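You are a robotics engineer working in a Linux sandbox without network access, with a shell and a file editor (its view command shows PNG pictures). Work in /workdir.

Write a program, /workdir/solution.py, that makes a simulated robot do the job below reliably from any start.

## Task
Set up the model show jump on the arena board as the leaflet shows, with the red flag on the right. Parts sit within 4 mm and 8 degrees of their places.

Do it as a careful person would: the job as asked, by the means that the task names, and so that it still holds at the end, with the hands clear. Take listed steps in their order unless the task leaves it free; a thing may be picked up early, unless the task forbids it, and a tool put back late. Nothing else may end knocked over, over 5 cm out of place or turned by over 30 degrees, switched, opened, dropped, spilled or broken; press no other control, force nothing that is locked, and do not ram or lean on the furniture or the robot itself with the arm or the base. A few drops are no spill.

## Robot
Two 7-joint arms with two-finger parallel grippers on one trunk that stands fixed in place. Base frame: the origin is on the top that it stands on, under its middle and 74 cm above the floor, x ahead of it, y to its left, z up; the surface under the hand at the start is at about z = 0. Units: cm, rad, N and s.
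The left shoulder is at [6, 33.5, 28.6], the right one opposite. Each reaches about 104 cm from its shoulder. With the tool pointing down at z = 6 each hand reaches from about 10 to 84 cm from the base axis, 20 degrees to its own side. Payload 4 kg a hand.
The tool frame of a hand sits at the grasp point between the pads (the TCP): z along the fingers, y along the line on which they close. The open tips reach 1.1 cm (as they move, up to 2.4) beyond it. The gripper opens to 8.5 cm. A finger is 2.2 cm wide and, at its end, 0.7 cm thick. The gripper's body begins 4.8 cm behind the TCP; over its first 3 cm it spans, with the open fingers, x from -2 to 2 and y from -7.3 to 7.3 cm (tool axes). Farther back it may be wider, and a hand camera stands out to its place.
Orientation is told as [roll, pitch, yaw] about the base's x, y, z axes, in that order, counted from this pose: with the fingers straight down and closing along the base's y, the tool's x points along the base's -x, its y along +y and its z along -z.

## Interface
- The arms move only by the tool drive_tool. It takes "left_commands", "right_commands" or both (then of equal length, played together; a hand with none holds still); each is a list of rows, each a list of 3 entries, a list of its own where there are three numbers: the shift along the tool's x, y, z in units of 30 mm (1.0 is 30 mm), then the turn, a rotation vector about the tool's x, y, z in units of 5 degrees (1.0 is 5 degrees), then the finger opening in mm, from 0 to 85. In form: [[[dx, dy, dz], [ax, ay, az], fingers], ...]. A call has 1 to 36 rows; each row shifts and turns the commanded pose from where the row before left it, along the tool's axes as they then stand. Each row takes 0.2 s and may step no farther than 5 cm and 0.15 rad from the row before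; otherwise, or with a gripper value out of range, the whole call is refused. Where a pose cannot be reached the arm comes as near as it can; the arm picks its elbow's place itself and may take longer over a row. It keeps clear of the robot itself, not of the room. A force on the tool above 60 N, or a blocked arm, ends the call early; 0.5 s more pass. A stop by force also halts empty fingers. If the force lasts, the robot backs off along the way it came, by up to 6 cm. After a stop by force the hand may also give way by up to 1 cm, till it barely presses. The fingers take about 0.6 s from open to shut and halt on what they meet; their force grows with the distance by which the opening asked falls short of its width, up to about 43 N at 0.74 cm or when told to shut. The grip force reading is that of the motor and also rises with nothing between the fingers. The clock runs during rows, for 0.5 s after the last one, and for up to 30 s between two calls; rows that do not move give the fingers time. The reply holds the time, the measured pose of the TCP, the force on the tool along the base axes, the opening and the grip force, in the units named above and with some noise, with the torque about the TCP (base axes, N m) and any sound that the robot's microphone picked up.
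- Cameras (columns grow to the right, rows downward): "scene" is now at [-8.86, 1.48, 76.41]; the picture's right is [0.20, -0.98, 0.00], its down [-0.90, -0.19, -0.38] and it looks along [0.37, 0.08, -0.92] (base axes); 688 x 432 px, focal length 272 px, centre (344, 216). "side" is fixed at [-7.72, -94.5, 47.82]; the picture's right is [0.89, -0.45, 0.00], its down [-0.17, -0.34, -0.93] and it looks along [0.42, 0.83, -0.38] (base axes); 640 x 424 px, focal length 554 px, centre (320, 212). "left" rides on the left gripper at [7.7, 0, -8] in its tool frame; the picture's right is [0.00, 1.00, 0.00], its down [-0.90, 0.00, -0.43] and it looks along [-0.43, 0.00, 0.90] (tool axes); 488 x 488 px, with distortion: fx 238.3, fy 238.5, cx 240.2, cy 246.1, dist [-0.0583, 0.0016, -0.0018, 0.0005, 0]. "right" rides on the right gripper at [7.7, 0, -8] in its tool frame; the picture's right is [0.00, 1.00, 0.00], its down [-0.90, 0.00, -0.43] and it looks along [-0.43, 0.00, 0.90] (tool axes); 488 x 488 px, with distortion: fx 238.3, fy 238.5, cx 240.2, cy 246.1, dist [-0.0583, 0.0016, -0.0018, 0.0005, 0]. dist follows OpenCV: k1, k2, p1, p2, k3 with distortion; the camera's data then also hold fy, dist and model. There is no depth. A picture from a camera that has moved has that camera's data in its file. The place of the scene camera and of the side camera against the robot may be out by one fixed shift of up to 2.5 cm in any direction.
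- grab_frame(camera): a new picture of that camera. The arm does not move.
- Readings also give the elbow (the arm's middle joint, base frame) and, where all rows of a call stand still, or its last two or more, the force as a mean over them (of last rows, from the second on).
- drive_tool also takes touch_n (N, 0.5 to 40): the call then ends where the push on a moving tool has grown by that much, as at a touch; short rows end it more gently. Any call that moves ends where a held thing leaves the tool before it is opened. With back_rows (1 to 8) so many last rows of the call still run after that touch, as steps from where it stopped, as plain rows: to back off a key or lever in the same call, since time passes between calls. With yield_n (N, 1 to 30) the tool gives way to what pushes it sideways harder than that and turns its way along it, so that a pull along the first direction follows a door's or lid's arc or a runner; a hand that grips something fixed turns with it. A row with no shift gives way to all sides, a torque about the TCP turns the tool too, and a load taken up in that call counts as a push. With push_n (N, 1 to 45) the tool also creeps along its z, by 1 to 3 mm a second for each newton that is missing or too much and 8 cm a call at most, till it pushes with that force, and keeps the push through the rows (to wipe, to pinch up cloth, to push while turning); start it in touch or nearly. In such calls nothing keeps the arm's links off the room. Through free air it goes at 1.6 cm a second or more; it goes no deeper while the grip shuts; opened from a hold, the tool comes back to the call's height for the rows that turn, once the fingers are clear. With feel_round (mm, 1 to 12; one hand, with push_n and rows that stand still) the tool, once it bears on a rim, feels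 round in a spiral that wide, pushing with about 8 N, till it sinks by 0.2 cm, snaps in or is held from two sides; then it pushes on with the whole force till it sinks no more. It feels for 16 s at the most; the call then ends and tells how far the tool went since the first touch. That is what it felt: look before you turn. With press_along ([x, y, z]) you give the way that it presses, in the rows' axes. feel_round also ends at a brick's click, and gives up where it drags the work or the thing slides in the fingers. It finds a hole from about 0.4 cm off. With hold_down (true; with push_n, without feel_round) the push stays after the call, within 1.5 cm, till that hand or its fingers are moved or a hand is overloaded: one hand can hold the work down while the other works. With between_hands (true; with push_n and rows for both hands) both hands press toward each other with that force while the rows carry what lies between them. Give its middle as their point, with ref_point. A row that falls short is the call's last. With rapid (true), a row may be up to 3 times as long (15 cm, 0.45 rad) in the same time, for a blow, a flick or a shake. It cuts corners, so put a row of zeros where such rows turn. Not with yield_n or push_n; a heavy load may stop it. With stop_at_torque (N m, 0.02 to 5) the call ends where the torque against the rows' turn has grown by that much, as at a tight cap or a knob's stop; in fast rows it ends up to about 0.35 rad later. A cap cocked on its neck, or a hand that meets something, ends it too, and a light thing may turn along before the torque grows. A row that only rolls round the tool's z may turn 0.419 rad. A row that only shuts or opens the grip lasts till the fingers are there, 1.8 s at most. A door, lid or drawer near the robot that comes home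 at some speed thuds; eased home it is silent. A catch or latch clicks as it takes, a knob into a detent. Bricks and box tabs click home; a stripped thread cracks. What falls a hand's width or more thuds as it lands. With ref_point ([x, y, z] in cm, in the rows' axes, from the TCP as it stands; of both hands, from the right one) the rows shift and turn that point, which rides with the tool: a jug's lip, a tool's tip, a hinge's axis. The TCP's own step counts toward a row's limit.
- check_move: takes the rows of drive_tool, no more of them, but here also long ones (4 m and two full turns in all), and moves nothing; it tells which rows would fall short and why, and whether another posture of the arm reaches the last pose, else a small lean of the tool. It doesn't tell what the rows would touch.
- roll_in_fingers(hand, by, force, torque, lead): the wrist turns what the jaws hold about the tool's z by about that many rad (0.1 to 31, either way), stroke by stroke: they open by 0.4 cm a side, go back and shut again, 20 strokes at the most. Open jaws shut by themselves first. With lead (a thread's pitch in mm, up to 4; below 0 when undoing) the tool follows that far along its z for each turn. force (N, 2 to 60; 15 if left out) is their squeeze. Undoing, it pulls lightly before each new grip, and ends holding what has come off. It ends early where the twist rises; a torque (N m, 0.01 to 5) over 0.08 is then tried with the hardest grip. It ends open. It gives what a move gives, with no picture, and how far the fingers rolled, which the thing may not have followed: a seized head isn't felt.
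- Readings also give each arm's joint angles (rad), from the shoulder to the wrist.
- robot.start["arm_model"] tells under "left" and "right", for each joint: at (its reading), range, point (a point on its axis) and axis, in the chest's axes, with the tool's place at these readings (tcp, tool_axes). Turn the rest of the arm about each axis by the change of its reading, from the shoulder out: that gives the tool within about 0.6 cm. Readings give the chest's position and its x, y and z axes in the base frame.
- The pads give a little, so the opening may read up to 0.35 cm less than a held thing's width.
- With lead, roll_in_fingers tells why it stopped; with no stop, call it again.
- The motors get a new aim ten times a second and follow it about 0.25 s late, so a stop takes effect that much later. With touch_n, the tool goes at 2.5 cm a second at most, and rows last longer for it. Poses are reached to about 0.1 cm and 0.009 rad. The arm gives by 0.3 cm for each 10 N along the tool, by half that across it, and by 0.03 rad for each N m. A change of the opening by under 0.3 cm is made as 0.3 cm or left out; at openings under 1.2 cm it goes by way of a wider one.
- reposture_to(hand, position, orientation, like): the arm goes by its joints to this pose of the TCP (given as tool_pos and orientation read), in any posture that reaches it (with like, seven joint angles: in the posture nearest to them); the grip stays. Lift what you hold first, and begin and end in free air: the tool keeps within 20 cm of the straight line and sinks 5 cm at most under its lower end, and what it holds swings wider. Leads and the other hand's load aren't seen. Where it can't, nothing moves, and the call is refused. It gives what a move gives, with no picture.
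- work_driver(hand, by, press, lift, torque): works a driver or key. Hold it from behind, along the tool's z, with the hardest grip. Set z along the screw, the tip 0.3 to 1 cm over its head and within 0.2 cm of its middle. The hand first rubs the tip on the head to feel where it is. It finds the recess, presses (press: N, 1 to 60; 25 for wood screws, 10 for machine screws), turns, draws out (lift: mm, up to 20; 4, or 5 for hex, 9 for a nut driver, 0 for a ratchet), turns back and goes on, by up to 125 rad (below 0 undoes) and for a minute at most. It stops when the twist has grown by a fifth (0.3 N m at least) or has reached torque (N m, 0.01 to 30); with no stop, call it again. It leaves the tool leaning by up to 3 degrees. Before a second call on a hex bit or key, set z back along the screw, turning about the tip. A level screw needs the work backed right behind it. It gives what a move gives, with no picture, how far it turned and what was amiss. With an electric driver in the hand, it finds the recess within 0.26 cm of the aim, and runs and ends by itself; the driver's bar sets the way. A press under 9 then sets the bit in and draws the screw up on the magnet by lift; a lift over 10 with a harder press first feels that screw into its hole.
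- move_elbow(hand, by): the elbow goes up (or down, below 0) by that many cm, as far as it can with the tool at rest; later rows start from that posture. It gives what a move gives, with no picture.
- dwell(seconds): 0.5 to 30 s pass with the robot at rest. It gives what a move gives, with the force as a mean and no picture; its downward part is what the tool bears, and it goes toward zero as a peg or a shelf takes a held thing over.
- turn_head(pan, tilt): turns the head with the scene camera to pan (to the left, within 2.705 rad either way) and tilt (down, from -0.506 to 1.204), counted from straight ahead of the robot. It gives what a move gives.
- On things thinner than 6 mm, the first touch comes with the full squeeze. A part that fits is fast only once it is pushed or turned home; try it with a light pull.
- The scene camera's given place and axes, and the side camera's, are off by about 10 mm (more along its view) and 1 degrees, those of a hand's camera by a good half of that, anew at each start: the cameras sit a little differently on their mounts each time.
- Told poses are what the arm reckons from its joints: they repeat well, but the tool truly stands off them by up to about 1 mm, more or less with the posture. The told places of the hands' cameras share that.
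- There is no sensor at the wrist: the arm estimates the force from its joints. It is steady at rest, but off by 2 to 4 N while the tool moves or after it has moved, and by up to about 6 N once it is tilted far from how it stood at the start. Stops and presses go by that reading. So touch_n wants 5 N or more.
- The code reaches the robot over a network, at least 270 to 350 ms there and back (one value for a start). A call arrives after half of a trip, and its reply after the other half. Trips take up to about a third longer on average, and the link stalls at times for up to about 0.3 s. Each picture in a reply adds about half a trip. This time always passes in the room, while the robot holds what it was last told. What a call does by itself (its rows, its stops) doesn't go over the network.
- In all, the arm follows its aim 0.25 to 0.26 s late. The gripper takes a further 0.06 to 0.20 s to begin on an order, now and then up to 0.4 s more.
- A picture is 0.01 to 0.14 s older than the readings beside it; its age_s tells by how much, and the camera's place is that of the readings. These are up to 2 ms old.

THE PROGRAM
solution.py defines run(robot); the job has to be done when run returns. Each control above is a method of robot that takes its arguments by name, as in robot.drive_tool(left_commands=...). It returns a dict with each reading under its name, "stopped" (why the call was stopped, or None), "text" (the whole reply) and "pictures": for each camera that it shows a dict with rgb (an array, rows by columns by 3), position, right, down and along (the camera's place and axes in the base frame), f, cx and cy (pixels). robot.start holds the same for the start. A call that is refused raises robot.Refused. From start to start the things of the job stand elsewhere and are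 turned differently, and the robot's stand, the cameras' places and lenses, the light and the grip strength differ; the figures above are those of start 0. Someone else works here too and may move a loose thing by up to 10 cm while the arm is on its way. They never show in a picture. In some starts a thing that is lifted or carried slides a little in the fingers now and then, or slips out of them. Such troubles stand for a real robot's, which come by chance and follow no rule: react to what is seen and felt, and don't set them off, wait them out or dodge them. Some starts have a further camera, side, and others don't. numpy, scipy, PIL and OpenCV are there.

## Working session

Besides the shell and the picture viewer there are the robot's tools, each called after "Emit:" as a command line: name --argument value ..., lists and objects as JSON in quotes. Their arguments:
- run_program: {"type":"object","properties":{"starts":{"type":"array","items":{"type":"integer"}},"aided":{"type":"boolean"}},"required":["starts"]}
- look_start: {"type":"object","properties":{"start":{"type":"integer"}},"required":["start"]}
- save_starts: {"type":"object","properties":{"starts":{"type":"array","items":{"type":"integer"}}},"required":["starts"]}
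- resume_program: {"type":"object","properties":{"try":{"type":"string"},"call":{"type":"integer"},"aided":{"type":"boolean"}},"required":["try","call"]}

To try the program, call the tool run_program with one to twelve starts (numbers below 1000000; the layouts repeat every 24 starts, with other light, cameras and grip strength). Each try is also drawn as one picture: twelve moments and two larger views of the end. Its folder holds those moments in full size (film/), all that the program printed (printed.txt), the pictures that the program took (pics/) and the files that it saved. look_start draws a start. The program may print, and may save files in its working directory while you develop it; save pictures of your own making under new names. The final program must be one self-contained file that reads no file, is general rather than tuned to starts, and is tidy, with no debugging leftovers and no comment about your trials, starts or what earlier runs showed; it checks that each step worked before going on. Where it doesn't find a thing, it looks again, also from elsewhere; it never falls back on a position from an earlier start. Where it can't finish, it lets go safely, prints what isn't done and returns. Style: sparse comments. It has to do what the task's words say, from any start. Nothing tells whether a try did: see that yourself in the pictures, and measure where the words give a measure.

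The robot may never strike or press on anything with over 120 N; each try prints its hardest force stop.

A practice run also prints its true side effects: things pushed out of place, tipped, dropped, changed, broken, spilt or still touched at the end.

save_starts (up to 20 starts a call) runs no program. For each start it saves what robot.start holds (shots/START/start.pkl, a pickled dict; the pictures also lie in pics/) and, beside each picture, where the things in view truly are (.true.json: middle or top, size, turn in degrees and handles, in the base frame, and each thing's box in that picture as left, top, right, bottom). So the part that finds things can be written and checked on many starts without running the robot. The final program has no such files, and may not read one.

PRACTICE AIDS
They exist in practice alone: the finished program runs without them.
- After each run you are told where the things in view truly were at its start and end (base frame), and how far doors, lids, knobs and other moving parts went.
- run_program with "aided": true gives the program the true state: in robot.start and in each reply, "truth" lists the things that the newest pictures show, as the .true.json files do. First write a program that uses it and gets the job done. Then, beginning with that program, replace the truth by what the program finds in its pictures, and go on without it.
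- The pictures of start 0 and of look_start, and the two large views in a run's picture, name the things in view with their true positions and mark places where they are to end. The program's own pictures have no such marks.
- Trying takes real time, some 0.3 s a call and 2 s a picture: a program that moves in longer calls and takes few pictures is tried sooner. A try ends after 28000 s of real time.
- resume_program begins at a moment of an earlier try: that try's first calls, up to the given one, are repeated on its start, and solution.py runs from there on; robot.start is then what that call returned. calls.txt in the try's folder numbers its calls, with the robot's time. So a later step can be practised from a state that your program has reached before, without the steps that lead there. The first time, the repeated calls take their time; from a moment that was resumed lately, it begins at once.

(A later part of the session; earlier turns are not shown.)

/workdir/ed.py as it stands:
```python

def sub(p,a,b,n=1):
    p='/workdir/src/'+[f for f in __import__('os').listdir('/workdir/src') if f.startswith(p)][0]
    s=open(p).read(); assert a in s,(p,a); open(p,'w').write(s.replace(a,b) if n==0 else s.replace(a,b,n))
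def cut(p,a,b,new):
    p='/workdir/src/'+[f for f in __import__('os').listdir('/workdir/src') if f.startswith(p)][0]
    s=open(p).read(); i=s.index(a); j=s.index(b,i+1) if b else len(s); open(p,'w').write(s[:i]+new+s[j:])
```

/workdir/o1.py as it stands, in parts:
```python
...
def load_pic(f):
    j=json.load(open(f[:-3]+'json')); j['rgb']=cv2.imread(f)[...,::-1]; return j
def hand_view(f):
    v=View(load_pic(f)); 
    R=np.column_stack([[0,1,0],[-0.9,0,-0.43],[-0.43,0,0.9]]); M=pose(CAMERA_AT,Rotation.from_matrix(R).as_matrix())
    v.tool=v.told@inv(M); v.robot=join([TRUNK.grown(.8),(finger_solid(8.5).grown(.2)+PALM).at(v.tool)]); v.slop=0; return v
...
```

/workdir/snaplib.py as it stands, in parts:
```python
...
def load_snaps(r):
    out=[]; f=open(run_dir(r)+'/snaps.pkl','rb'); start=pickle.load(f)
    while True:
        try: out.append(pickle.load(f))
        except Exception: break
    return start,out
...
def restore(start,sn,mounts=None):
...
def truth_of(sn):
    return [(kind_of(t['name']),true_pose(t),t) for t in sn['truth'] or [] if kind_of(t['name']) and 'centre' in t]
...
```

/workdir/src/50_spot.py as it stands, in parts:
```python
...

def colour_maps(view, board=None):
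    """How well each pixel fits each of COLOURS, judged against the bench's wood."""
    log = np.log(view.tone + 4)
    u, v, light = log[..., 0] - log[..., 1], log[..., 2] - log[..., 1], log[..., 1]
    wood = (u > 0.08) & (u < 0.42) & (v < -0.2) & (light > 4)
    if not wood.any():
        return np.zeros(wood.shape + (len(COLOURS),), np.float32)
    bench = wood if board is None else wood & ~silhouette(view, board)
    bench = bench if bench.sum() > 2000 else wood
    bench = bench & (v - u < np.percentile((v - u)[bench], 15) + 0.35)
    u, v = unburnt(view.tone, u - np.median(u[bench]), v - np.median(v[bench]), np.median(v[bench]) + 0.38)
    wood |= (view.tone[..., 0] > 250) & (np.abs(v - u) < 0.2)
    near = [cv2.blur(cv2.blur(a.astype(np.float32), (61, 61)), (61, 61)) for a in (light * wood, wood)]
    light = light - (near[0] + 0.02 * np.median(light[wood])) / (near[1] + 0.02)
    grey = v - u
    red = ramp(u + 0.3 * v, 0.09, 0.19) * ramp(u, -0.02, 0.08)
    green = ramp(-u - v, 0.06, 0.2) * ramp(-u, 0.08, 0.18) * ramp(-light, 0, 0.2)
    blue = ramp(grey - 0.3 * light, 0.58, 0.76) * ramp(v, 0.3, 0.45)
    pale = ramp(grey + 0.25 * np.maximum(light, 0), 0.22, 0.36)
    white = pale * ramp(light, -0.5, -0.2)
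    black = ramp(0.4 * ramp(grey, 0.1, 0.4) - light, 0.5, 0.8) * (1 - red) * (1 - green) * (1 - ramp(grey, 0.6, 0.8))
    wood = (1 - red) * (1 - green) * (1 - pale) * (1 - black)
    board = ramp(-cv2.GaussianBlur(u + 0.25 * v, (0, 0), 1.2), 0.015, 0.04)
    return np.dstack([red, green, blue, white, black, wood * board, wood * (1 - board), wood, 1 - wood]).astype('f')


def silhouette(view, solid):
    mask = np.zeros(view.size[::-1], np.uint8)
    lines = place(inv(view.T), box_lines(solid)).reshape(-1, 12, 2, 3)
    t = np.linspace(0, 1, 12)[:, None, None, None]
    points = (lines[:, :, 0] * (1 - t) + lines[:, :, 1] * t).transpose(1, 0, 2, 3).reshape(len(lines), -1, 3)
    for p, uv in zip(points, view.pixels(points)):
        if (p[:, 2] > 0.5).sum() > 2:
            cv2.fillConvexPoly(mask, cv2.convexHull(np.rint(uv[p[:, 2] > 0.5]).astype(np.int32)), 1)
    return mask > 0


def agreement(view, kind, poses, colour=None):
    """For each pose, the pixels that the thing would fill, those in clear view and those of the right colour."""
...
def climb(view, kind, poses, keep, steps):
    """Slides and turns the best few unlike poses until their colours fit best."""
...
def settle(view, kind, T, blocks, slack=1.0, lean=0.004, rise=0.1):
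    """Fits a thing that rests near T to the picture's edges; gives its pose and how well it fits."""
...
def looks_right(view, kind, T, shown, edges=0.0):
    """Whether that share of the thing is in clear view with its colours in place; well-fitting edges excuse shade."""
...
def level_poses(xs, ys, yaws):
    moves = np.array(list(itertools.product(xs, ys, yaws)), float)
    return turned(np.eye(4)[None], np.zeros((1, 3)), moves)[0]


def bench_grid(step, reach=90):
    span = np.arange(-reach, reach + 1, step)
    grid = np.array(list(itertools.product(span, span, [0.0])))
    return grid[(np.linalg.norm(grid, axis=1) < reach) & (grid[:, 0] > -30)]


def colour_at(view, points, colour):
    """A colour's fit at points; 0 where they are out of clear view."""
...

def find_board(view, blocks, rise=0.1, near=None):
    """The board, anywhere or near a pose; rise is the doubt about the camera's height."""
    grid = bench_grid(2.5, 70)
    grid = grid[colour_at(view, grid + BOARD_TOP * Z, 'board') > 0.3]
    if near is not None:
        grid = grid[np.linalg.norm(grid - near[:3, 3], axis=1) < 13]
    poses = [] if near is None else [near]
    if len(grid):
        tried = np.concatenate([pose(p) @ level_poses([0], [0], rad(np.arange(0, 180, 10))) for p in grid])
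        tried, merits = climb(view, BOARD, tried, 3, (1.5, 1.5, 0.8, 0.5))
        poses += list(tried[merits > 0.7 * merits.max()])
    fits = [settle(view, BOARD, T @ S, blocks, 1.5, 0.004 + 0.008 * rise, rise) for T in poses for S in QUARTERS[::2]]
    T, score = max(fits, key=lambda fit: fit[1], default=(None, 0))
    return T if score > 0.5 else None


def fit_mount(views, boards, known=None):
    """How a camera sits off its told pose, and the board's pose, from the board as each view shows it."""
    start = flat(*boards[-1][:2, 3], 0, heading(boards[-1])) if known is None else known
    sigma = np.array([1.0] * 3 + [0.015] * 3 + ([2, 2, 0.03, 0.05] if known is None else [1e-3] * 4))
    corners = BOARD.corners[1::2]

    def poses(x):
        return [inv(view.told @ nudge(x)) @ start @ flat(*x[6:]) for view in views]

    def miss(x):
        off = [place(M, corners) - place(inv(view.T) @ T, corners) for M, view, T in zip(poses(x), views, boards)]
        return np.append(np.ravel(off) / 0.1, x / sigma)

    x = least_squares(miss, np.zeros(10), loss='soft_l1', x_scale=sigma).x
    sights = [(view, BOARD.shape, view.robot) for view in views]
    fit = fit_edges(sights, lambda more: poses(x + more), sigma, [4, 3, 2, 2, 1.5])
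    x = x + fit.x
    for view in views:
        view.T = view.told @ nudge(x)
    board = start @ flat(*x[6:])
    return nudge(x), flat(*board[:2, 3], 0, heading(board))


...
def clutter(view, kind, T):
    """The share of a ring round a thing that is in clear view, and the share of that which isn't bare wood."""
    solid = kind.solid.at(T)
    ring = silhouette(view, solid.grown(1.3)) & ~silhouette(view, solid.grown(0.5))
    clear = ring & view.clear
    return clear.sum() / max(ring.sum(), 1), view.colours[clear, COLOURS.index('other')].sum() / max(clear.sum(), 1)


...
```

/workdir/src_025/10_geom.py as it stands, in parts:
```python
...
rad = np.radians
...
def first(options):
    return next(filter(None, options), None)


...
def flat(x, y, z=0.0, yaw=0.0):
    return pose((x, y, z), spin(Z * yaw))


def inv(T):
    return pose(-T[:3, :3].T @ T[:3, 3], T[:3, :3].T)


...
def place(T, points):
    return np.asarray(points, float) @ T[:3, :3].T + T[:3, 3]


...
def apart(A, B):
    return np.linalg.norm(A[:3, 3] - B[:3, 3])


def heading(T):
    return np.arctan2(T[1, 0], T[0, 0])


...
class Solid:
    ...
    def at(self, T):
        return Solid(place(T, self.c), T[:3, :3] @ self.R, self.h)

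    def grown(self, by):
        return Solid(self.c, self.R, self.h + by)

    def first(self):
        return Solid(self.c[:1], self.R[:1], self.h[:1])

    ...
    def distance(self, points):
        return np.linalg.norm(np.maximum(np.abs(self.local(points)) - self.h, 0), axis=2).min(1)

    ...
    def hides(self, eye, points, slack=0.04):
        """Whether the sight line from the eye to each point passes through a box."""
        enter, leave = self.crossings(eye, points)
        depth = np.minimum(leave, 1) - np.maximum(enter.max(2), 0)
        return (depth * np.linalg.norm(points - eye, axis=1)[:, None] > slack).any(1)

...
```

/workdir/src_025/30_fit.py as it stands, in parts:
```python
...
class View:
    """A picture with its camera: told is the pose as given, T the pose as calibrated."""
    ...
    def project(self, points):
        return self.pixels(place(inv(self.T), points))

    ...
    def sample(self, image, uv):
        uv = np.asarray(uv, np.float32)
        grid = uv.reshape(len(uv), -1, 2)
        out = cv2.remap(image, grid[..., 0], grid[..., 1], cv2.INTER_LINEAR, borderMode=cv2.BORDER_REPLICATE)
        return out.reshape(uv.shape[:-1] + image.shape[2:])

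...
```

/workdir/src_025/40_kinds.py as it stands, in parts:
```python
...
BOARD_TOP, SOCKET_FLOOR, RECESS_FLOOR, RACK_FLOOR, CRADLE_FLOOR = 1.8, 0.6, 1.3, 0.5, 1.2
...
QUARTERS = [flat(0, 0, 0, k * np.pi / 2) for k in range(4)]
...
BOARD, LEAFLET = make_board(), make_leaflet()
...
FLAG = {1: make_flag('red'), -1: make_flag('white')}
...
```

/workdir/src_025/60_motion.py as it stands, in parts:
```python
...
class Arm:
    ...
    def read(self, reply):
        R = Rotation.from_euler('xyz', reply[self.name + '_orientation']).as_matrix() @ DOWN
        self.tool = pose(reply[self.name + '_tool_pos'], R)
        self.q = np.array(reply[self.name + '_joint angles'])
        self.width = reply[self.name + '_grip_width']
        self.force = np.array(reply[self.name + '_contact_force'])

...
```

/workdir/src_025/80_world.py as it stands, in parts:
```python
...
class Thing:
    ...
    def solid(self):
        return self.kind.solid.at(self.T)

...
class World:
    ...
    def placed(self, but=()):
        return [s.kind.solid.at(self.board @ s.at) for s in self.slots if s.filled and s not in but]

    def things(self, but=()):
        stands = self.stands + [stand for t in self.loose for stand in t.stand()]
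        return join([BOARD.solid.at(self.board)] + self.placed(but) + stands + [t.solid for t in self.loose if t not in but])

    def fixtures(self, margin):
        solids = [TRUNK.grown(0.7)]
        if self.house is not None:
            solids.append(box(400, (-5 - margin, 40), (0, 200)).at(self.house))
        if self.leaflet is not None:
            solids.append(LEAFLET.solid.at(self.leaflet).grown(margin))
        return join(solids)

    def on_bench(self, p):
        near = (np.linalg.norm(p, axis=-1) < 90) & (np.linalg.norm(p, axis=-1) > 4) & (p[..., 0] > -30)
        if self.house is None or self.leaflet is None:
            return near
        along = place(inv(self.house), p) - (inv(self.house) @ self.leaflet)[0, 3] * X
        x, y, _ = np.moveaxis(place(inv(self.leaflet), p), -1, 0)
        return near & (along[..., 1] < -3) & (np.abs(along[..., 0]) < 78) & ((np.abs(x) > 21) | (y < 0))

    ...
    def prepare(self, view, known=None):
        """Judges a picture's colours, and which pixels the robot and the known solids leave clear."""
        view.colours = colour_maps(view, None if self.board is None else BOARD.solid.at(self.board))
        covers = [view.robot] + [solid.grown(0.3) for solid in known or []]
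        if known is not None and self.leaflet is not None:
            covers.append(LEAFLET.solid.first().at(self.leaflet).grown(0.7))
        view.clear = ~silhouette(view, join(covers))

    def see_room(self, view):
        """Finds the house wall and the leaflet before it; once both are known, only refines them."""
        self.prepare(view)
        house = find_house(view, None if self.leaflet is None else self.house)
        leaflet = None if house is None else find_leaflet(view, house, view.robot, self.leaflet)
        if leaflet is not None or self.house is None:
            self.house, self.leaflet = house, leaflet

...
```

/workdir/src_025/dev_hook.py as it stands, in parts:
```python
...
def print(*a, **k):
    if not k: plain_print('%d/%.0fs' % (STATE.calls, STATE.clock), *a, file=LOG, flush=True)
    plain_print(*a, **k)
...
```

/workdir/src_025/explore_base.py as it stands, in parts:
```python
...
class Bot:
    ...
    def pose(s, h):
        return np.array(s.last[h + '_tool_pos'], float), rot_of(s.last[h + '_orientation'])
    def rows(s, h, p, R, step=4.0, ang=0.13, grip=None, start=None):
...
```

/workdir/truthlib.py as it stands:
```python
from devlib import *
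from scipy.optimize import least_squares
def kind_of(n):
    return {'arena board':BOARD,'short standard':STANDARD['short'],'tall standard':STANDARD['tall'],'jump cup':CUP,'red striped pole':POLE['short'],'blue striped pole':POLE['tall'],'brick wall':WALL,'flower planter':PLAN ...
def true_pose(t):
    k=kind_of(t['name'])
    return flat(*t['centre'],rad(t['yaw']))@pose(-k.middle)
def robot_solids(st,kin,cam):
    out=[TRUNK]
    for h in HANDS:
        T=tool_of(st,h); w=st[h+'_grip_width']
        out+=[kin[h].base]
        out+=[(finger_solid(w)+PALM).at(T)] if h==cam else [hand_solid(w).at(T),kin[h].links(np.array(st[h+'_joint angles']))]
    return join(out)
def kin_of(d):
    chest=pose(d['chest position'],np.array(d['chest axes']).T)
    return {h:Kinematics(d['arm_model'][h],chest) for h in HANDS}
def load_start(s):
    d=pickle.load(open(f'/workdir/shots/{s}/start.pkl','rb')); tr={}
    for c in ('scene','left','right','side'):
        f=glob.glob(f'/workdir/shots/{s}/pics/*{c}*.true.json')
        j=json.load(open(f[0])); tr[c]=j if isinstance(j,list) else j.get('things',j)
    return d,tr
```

View /workdir/v/a.png

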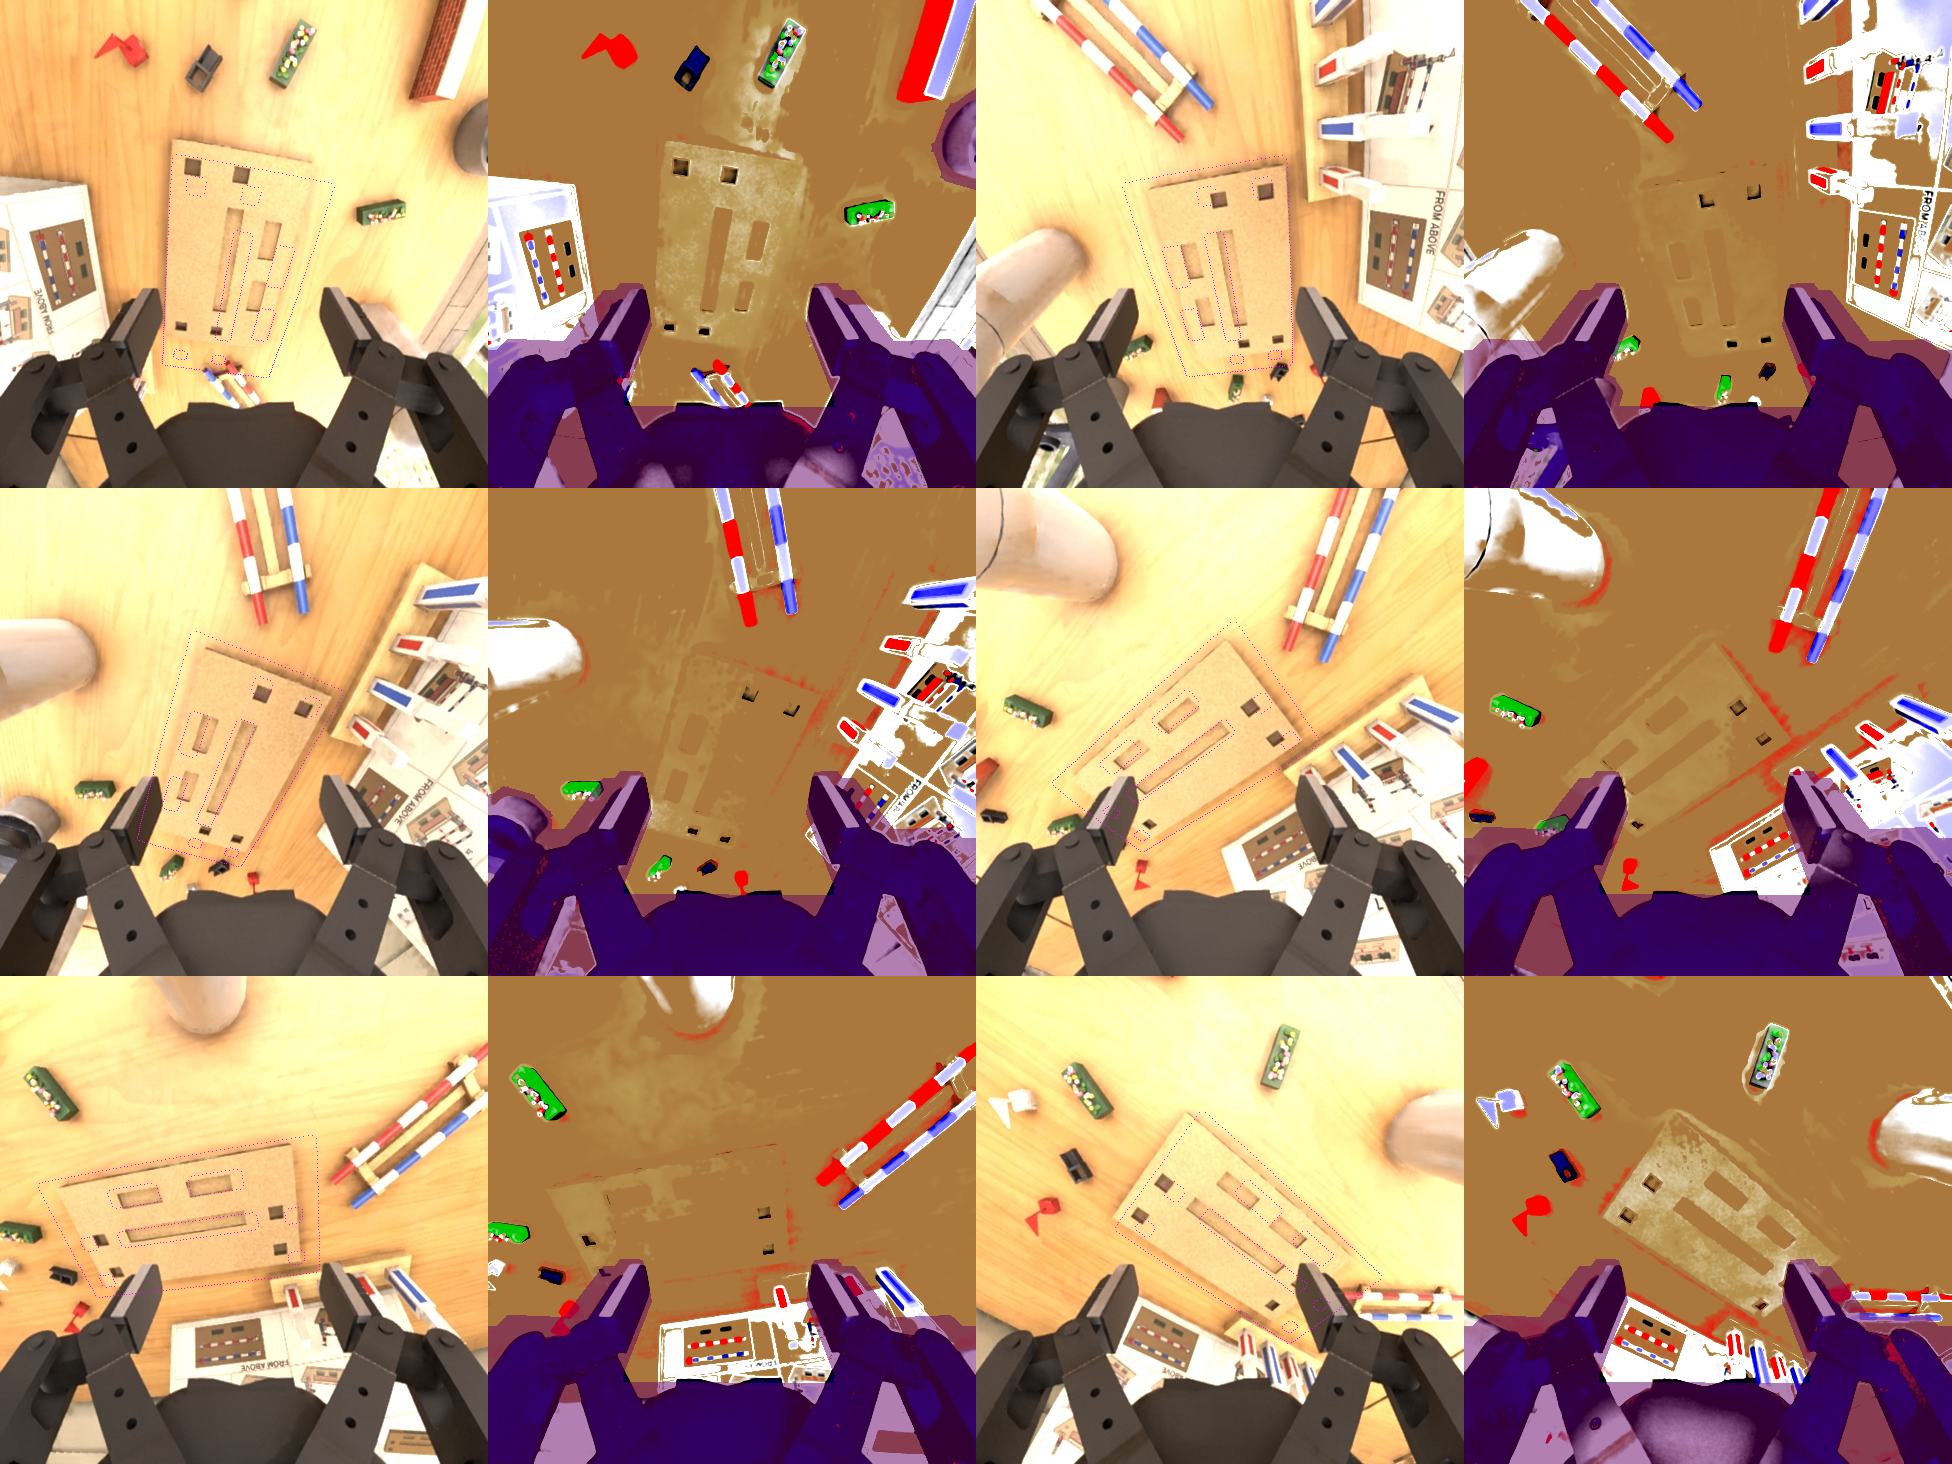

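```bash
cd /workdir && export OMP_NUM_THREADS=1 && python - <<'EOF'
from ed import *
cut('50','def find_board(','def fit_mount(','''def find_board(view, blocks, rise=0.1, near=None):
    """The board, anywhere or near a pose, there by its edges if its tint is lost; rise is the doubt about the camera's height."""
    def best(poses):
        fits = [settle(view, BOARD, T @ S, blocks, 1.5, 0.004 + 0.008 * rise, rise) for T in poses for S in QUARTERS[::2]]
        return max(fits, key=lambda fit: fit[1], default=(None, 0))

    grid = bench_grid(2.5, 70)
    grid = grid[colour_at(view, grid + BOARD_TOP * Z, 'board') > 0.3]
    if near is not None:
        grid = grid[np.linalg.norm(grid - near[:3, 3], axis=1) < 13]
    poses = [] if near is None else [near]
    if len(grid):
        tried = np.concatenate([pose(p) @ level_poses([0], [0], rad(np.arange(0, 180, 10))) for p in grid])
        tried, merits = climb(view, BOARD, tried, 3, (1.5, 1.5, 0.8, 0.5))
        poses += list(tried[merits > 0.7 * merits.max()])
    T, score = best(poses)
    if score <= 0.5 and near is not None:
        span = np.arange(-4.5, 5, 1.5)
        T, score = best(flat(*near[:2, 3], 0, heading(near)) @ level_poses(span, span, [0]))
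    return T if score > 0.5 else None


''')
EOF
cat > o3.py <<'EOF'
from o1 import *
d,tr=load_start(2002); kin=kin_of(d); w=World()
v=View(load_pic('runs/045_start2002/pics/001_scene.png')); v.robot=robot_solids(d,kin,'scene').grown(.8)
w.see_room(v); w.board=find_board(v,v.robot,1.5)
views=[];boards=[]
for f in sorted(glob.glob('runs/045_start2002/pics/0[1-9]*left.png')):
    v=hand_view(f); w.prepare(v); t=time.time(); T=find_board(v,v.robot,0.7,w.board)
    print(os.path.basename(f),None if T is None else (T[:3,3].round(2),round(np.degrees(heading(T)),1),round(settle(v,BOARD,T,v.robot,.3)[1],2)),'%.1fs'%(time.time()-t))
    if T is not None: views.append(v); boards.append(T)
m,b=fit_mount(views[:4],boards[:4]); print(m[:3,3],b[:3,3],np.degrees(heading(b)))
pickle.dump((m,b,w.house,w.leaflet),open('v/m2002.pkl','wb'))
EOF
python o3.py | sed 's/np.float64//g'
```

```text
016_left.png (array([32.73, 23.24, -1.17]), (-91.9), np.float32(0.8)) 0.5s
019_left.png (array([32.8 , 22.68, -1.14]), (-91.8), np.float32(0.84)) 5.9s
021_left.png (array([32.95, 22.69, -1.21]), (-91.8), np.float32(0.89)) 5.7s
024_left.png (array([33.1 , 22.73, -1.19]), (-91.9), np.float32(0.98)) 5.5s
029_left.png (array([33.18, 22.86, -1.15]), (-91.8), np.float32(0.99)) 5.4s
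033_left.png (array([32.95, 21.1 , -1.2 ]), (-91.8), np.float32(0.64)) 0.4s
036_left.png (array([32.88, 23.21, -1.19]), (-91.9), np.float32(0.87)) 5.9s
038_left.png (array([32.57, 23.2 , -1.09]), (-91.8), np.float32(0.76)) 5.5s
041_left.png (array([32.75, 23.24, -1.16]), (-91.9), np.float32(0.83)) 0.5s
044_left.png (array([32.88, 22.65, -1.21]), (-91.8), np.float32(0.86)) 0.4s
046_left.png (array([32.57, 22.97, -1.18]), (-91.8), np.float32(0.74)) 5.4s
049_left.png (array([32.65, 22.82, -1.14]), (-91.8), np.float32(0.81)) 5.1s
052_left.png (array([32.72, 22.72, -1.13]), (-91.8), np.float32(0.81)) 5.3s
054_left.png (array([33.02, 22.68, -1.21]), (-91.8), np.float32(0.96)) 5.2s
058_left.png (array([33.02, 22.93, -1.17]), (-91.8), np.float32(0.99)) 0.5s
061_left.png (array([32.92, 23.24, -1.16]), (-91.9), np.float32(0.92)) 5.7s
063_left.png (array([32.79, 23.23, -1.16]), (-91.9), np.float32(0.83)) 6.3s
066_left.png (array([32.8 , 22.71, -1.13]), (-91.8), np.float32(0.87)) 5.6s
068_left.png (array([32.62, 22.85, -1.15]), (-91.8), np.float32(0.82)) 5.2s
071_left.png (array([32.46, 22.98, -1.13]), (-91.8), np.float32(0.73)) 0.5s
073_left.png (array([32.97, 22.68, -1.18]), (-91.8), np.float32(0.92)) 5.1s
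078_left.png (array([33.15, 22.9 , -1.14]), (-91.8), np.float32(0.99)) 4.8s
081_left.png (array([32.74, 23.22, -1.09]), (-91.9), np.float32(0.72)) 5.8s
084_left.png (array([33.11, 22.76, -1.19]), (-91.8), np.float32(0.98)) 4.9s
[ 0.097  0.178 -1.197] [32.8   22.948  0.   ] -92.45709551951673
```

```bash
cd /workdir && export OMP_NUM_THREADS=1 && python - <<'EOF'
from ed import *
sub('50','''    def best(poses):
        fits = [settle(view, BOARD, T @ S, blocks, 1.5, 0.004 + 0.008 * rise, rise) for T in poses for S in QUARTERS[::2]]
        return max(fits, key=lambda fit: fit[1], default=(None, 0))
''','''    def settled(poses):
        return [settle(view, BOARD, T @ S, blocks, 1.5, 0.004 + 0.008 * rise, rise) for T in poses for S in QUARTERS[::2]]
''')
sub('50','''    T, score = best(poses)
    if score <= 0.5 and near is not None:
        span = np.arange(-4.5, 5, 1.5)
        T, score = best(flat(*near[:2, 3], 0, heading(near)) @ level_poses(span, span, [0]))
''','''    fits, span = settled(poses), np.arange(-4.5, 5, 1.5)
    if near is not None and all(score < 0.7 for _, score in fits):
        fits += settled(flat(*near[:2, 3], 0, heading(near)) @ level_poses(span, span, [0]))
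    T, score = max(fits, key=lambda fit: fit[1], default=(None, 0))
''')
sub('50','"""The board, anywhere or near a pose, there by its edges if its tint is lost; rise is the doubt about the camera\'s height."""',
 '''"""The board, anywhere by its tint, or near a pose also by its edges alone; rise is the doubt about the camera's height."""''')
EOF
python o3.py | sed 's/np.float64//g' | sed -n '6p;$p'
cat > o4.py <<'EOF'
from snaplib import *
import re,collections
src=open('src_025/50_spot.py').read(); old={**globals()}
exec(src[src.index('def colour_maps'):src.index('def silhouette')],old)
res=collections.defaultdict(list)
for d in sys.argv[1:]:
    start,sns=load_snaps(d); rows=collections.defaultdict(list)
    for sn in sns[9::3]:
        if sn['board'] is None or not sn['truth']: continue
        job,arm,v=restore(start,sn); w=job.world; w.prepare(v,w.placed())
        new=v.colours; was=old['colour_maps'](v,BOARD.solid.at(w.board))
        for k,T,t in truth_of(sn):
            if k is BOARD: continue
            m=[l for l in w.loose if l.kind is k and apart(l.T,T)<0.6 and not l.doubt]
            if not m: continue
            r=[]
            for c in (was,new):
                v.colours=c; wh,cl,ri=agreement(v,k,m[0].T); r+=[ri[0]/max(cl[0],1),looks_right(v,k,m[0].T,0.25,0.6),clutter(v,k,m[0].T)[1]]
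            if cl[0]>max(60,0.6*wh[0]): rows[k.name].append(r); res[k.name].append(r)
    a=np.vstack(list(rows.values())); print(d[5:],len(a),'share %.3f->%.3f ok %.3f->%.3f busy %.3f->%.3f'%tuple(a.mean(0)[[0,3,1,4,2,5]]),'worst change %.2f'%(a[:,3]-a[:,0]).min(),flush=True)
for k,a in res.items():
    a=np.array(a); print(k,len(a),'share %.3f->%.3f ok %.3f->%.3f busy %.3f->%.3f'%tuple(a.mean(0)[[0,3,1,4,2,5]]),'worst change %.2f'%(a[:,3]-a[:,0]).min())
EOF
(timeout 500 python o4.py runs/021_start14 runs/028_start108 runs/037_start1239 runs/038_start1306 runs/037_start1230 runs/037_start1232 runs/031_start1117 runs/031_start1119 > v/o4a.txt 2>&1 & timeout 500 python o4.py runs/044_start15* > v/o4b.txt 2>&1; wait); cat v/o4a.txt v/o4b.txt
```

```text
033_left.png (array([33.  , 23.11, -1.16]), (-91.8), np.float32(0.98)) 5.3s
[ 0.097  0.178 -1.197] [32.8   22.948  0.   ] -92.45709551951673
021_start14 50 share 0.905->0.905 ok 0.960->0.960 busy 0.106->0.073 worst change -0.01
028_start108 65 share 0.901->0.905 ok 0.985->0.985 busy 0.111->0.059 worst change -0.08
037_start1239 67 share 0.931->0.921 ok 0.985->0.985 busy 0.082->0.025 worst change -0.23
038_start1306 45 share 0.961->0.949 ok 1.000->1.000 busy 0.062->0.026 worst change -0.24
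037_start1230 48 share 0.948->0.948 ok 0.979->0.979 busy 0.054->0.047 worst change -0.03
037_start1232 35 share 0.921->0.915 ok 1.000->1.000 busy 0.022->0.005 worst change -0.08
031_start1117 57 share 0.896->0.896 ok 0.982->0.982 busy 0.028->0.028 worst change 0.00
031_start1119 64 share 0.891->0.887 ok 0.906->0.906 busy 0.045->0.043 worst change -0.09
short standard 15 share 0.848->0.847 ok 0.733->0.733 busy 0.245->0.239 worst change -0.00
cup 162 share 0.892->0.896 ok 0.988->0.988 busy 0.035->0.019 worst change -0.00
tall standard 24 share 0.895->0.894 ok 0.917->0.917 busy 0.120->0.101 worst change -0.01
wall 5 share 0.960->0.915 ok 1.000->1.000 busy 0.063->0.042 worst change -0.23
red pole 43 share 0.953->0.951 ok 1.000->1.000 busy 0.189->0.062 worst change -0.01
blue pole 49 share 0.971->0.971 ok 1.000->1.000 busy 0.103->0.055 worst change -0.00
planter 24 share 0.870->0.868 ok 0.917->0.917 busy 0.046->0.043 worst change -0.03
white flag 66 share 0.910->0.884 ok 0.970->0.970 busy 0.012->0.012 worst change -0.24
red flag 43 share 0.983->0.983 ok 1.000->1.000 busy 0.020->0.011 worst change 0.00
044_start1500 48 share 0.931->0.931 ok 0.979->0.979 busy 0.062->0.062 worst change -0.00
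044_start1501 39 share 0.905->0.907 ok 0.949->0.949 busy 0.071->0.050 worst change -0.01
044_start1502 63 share 0.914->0.914 ok 0.952->0.952 busy 0.028->0.028 worst change -0.00
044_start1503 59 share 0.937->0.937 ok 0.949->0.949 busy 0.039->0.038 worst change -0.00
044_start1504 91 share 0.932->0.932 ok 0.978->0.978 busy 0.013->0.013 worst change -0.00
044_start1505 67 share 0.939->0.929 ok 1.000->1.000 busy 0.036->0.027 worst change -0.15
044_start1506 20 share 0.940->0.940 ok 1.000->1.000 busy 0.010->0.010 worst change 0.00
044_start1507 45 share 0.925->0.925 ok 1.000->1.000 busy 0.018->0.018 worst change 0.00
044_start1508 24 share 0.946->0.944 ok 1.000->1.000 busy 0.006->0.002 worst change -0.02
044_start1509 45 share 0.951->0.949 ok 1.000->1.000 busy 0.017->0.017 worst change -0.02
044_start1510 72 share 0.895->0.895 ok 0.944->0.944 busy 0.065->0.060 worst change -0.01
044_start1511 38 share 0.926->0.926 ok 1.000->1.000 busy 0.005->0.005 worst change 0.00
cup 281 share 0.915->0.915 ok 0.996->0.996 busy 0.006->0.004 worst change -0.00
planter 24 share 0.915->0.915 ok 1.000->1.000 busy 0.028->0.027 worst change -0.00
red pole 53 share 0.949->0.943 ok 1.000->1.000 busy 0.073->0.061 worst change -0.09
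blue pole 67 share 0.966->0.962 ok 1.000->1.000 busy 0.053->0.050 worst change -0.15
short standard 22 share 0.830->0.830 ok 0.636->0.636 busy 0.238->0.233 worst change -0.00
tall standard 37 share 0.929->0.928 ok 0.919->0.919 busy 0.088->0.084 worst change -0.03
white flag 87 share 0.923->0.921 ok 0.977->0.977 busy 0.014->0.014 worst change -0.11
red flag 36 share 0.974->0.974 ok 0.972->0.972 busy 0.014->0.014 worst change 0.00
wall 4 share 0.992->0.992 ok 1.000->1.000 busy 0.019->0.019 worst change -0.00
```

```bash
cd /workdir && export OMP_NUM_THREADS=1 && cat > o5.py <<'EOF'
from snaplib import *
import collections
V=[]
plain=unburnt
import devlib
def spy(rgb,u,v,wv): V.append(wv); return plain(rgb,u,v,wv)
colour_maps.__globals__['unburnt']=spy
for d in sys.argv[1:]:
    start,sns=load_snaps(d); W=collections.defaultdict(list);B=collections.defaultdict(list);T0=collections.defaultdict(list)
    for sn in sns[9::2]:
        if sn['board'] is None or sn['cam']=='scene': continue
        job,arm,v=restore(start,sn); w=job.world; w.prepare(v,w.placed()); G=v.tone[...,1]>=250
        T0[sn['cam']].append(255*np.exp(V[-1]))
        for t in w.loose:
            if t.kind is FLAG[-1] and t.error<0.3 and not t.doubt:
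                m=silhouette(v,t.solid.first().grown(-0.25))&v.clear&G; W[sn['cam']]+=list(v.tone[m][:,2])
        pts=bench_grid(1.5,60); pts=pts[w.on_bench(pts)&(place(inv(w.house),pts)[:,1]>-80)]
        pts=pts[(w.things()+w.fixtures(1)).distance(pts)>1]; pts=pts[colour_at(v,pts,None)>0]
        if not len(pts): continue
        pts=pts[~(w.things()+w.fixtures(0)).grown(.7).hides(v.eye,pts)]
        if len(pts):
            c=v.sample(v.tone,v.project(pts)); B[sn['cam']]+=list(c[c[:,1]>=250][:,2])
    for c in T0: print(d[5:],c,'thr',np.percentile(T0[c],[10,50,90]).round(),'flag',len(W[c]),np.percentile(W[c] or [0],[5,25,50]).round(),'bench',len(B[c]),np.percentile(B[c] or [0],[50,90,97]).round())
EOF
python o5.py runs/021_start14 runs/028_start108 runs/037_start1239 runs/038_start1306 runs/037_start1232 runs/031_start1117 runs/031_start1119 runs/044_start1505
```

```text
021_start14 right thr [246. 248. 253.] flag 423 [245. 252. 254.] bench 223 [208. 228. 239.]
021_start14 left thr [246. 251. 261.] flag 1022 [242. 249. 253.] bench 812 [195. 215. 229.]
028_start108 right thr [252. 260. 266.] flag 1822 [245. 253. 254.] bench 282 [202. 254. 255.]
028_start108 left thr [240. 243. 255.] flag 1263 [242. 251. 254.] bench 1526 [196. 224. 244.]
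037_start1239 right thr [244. 247. 252.] flag 0 [0. 0. 0.] bench 0 [0. 0. 0.]
037_start1239 left thr [229. 240. 259.] flag 2559 [235. 249. 254.] bench 946 [178. 201. 229.]
038_start1306 left thr [242. 254. 262.] flag 1499 [241. 249. 253.] bench 295 [251. 255. 255.]
038_start1306 right thr [253. 261. 262.] flag 919 [240. 245. 254.] bench 0 [0. 0. 0.]
037_start1232 right thr [232. 242. 258.] flag 368 [233. 241. 247.] bench 232 [196. 209. 212.]
037_start1232 left thr [229. 235. 242.] flag 149 [230. 234. 236.] bench 0 [0. 0. 0.]
031_start1117 right thr [250. 258. 263.] flag 0 [0. 0. 0.] bench 0 [0. 0. 0.]
031_start1117 left thr [263. 265. 267.] flag 0 [0. 0. 0.] bench 6 [191. 193. 194.]
031_start1119 right thr [233. 235. 248.] flag 684 [227. 235. 242.] bench 138 [178. 192. 204.]
031_start1119 left thr [235. 241. 252.] flag 37 [230. 232. 234.] bench 0 [0. 0. 0.]
044_start1505 right thr [247. 253. 254.] flag 0 [0. 0. 0.] bench 0 [0. 0. 0.]
044_start1505 left thr [224. 231. 240.] flag 2 [220. 221. 222.] bench 26 [226. 229. 231.]
```

```bash
cd /workdir && ls && grep -n "white_blue" -r src | head
```

```text
__pycache__
b1.py
b2.py
build.sh
c1.py
c2.py
c3.py
c4.py
c5.py
c6.py
c7.py
cs.py
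cs3.py
devlib.py
dims.py
e1.py
e2.py
e3.py
e4.py
e5.py
e6.py
ed.py
fake.py
fdrop.py
fdrop2.py
fdrop3.py
fk.sh
fwhy.py
g1.py
g2.py
h1.py
h10.py
h11.py
h12.py
h13.py
h14.py
h15.py
h2.py
h20.py
h21.py
h22.py
h23.py
h24.py
h3.py
h4.py
h5.py
h6.py
h7.py
h8.py
h9.py
k1.py
k2.py
k3.py
k4.py
k5.py
m1.py
m2.py
m3.py
mounts16.pkl
o1.py
o2.py
o3.py
o4.py
o5.py
pics
r1.py
r2.py
r3.py
r4.py
r5.py
r6.py
r7.py
reg.py
rp.py
runs
s1.py
s2.py
s3.py
s4.py
s5.py
s6.py
samples.pkl
shots
sm.py
snaplib.py
solution.py
src
src_010
src_011
src_012
src_013
src_014
src_015
src_016
src_017
src_018
src_019
src_020
src_021
src_022
src_023
src_023b
src_024
src_025
start0
startmounts.pkl
t1.py
t10.py
t11.py
t12.py
t13.py
t14.py
t2.py
t3.py
t4.py
t5.py
t6.py
t7.py
t8.py
t9.py
t_follow.py
t_kin.py
t_lay.py
t_spot.py
tools_list.py
truthlib.py
u1.py
u2.py
u3.py
u4.py
u5.py
u6.py
u7.py
v
v24.py
v6.py
v8.py
v8b.py
w1.py
w2.py
w3.py
w4.py
w5.py
w6.py
w7.py
w8.py
w9.py
y1.py
y2.py
y3.py
src/50_spot.py:11:    white_blue = min(255 * np.exp(white_v), 236)
src/50_spot.py:12:    v = v - np.maximum(v, 0) * ramp(rgb[..., 1], 246, 253) * (1 - ramp(rgb[..., 2], white_blue - 4, white_blue + 8))
```

```bash
cd /workdir && diff -r src src_025; md5sum solution.py v/sol_025.py; cat build.sh
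```

```text
diff -r src/50_spot.py src_025/50_spot.py
9,15d8
< def unburnt(rgb, u, v, white_v):
<     """The red and blue tints against wood, made good where red, or also green, is overexposed short of white."""
<     white_blue = min(255 * np.exp(white_v), 236)
<     v = v - np.maximum(v, 0) * ramp(rgb[..., 1], 246, 253) * (1 - ramp(rgb[..., 2], white_blue - 4, white_blue + 8))
<     return u + np.maximum(-0.5 * np.maximum(v, 0) - u, 0) * ramp(rgb[..., 0], 246, 253), v
< 
< 
18c11
<     log = np.log(view.tone + 4)
---
>     log = np.log(cv2.GaussianBlur(view.rgb, (0, 0), 0.6) + 4)
26,27c19
<     u, v = unburnt(view.tone, u - np.median(u[bench]), v - np.median(v[bench]), np.median(v[bench]) + 0.38)
<     wood |= (view.tone[..., 0] > 250) & (np.abs(v - u) < 0.2)
---
>     u, v = u - np.median(u[bench]), v - np.median(v[bench])
225,228c217
<     """The board, anywhere by its tint, or near a pose also by its edges alone; rise is the doubt about the camera's height."""
<     def settled(poses):
<         return [settle(view, BOARD, T @ S, blocks, 1.5, 0.004 + 0.008 * rise, rise) for T in poses for S in QUARTERS[::2]]
< 
---
>     """The board, anywhere or near a pose; rise is the doubt about the camera's height."""
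238,240c227
<     fits, span = settled(poses), np.arange(-4.5, 5, 1.5)
<     if near is not None and all(score < 0.7 for _, score in fits):
<         fits += settled(flat(*near[:2, 3], 0, heading(near)) @ level_poses(span, span, [0]))
---
>     fits = [settle(view, BOARD, T @ S, blocks, 1.5, 0.004 + 0.008 * rise, rise) for T in poses for S in QUARTERS[::2]]
3522b563b598aecbc356244e59a18fd8  solution.py
3522b563b598aecbc356244e59a18fd8  v/sol_025.py
#!/bin/sh
# build.sh [dev]
cd /workdir; cat src/[0-9]*.py > solution.py
[ "$1" = dev ] && cat src/dev_hook.py >> solution.py
[ -n "$2" ] && cat "$2" >> solution.py
python -m py_compile solution.py && wc -l solution.py
```

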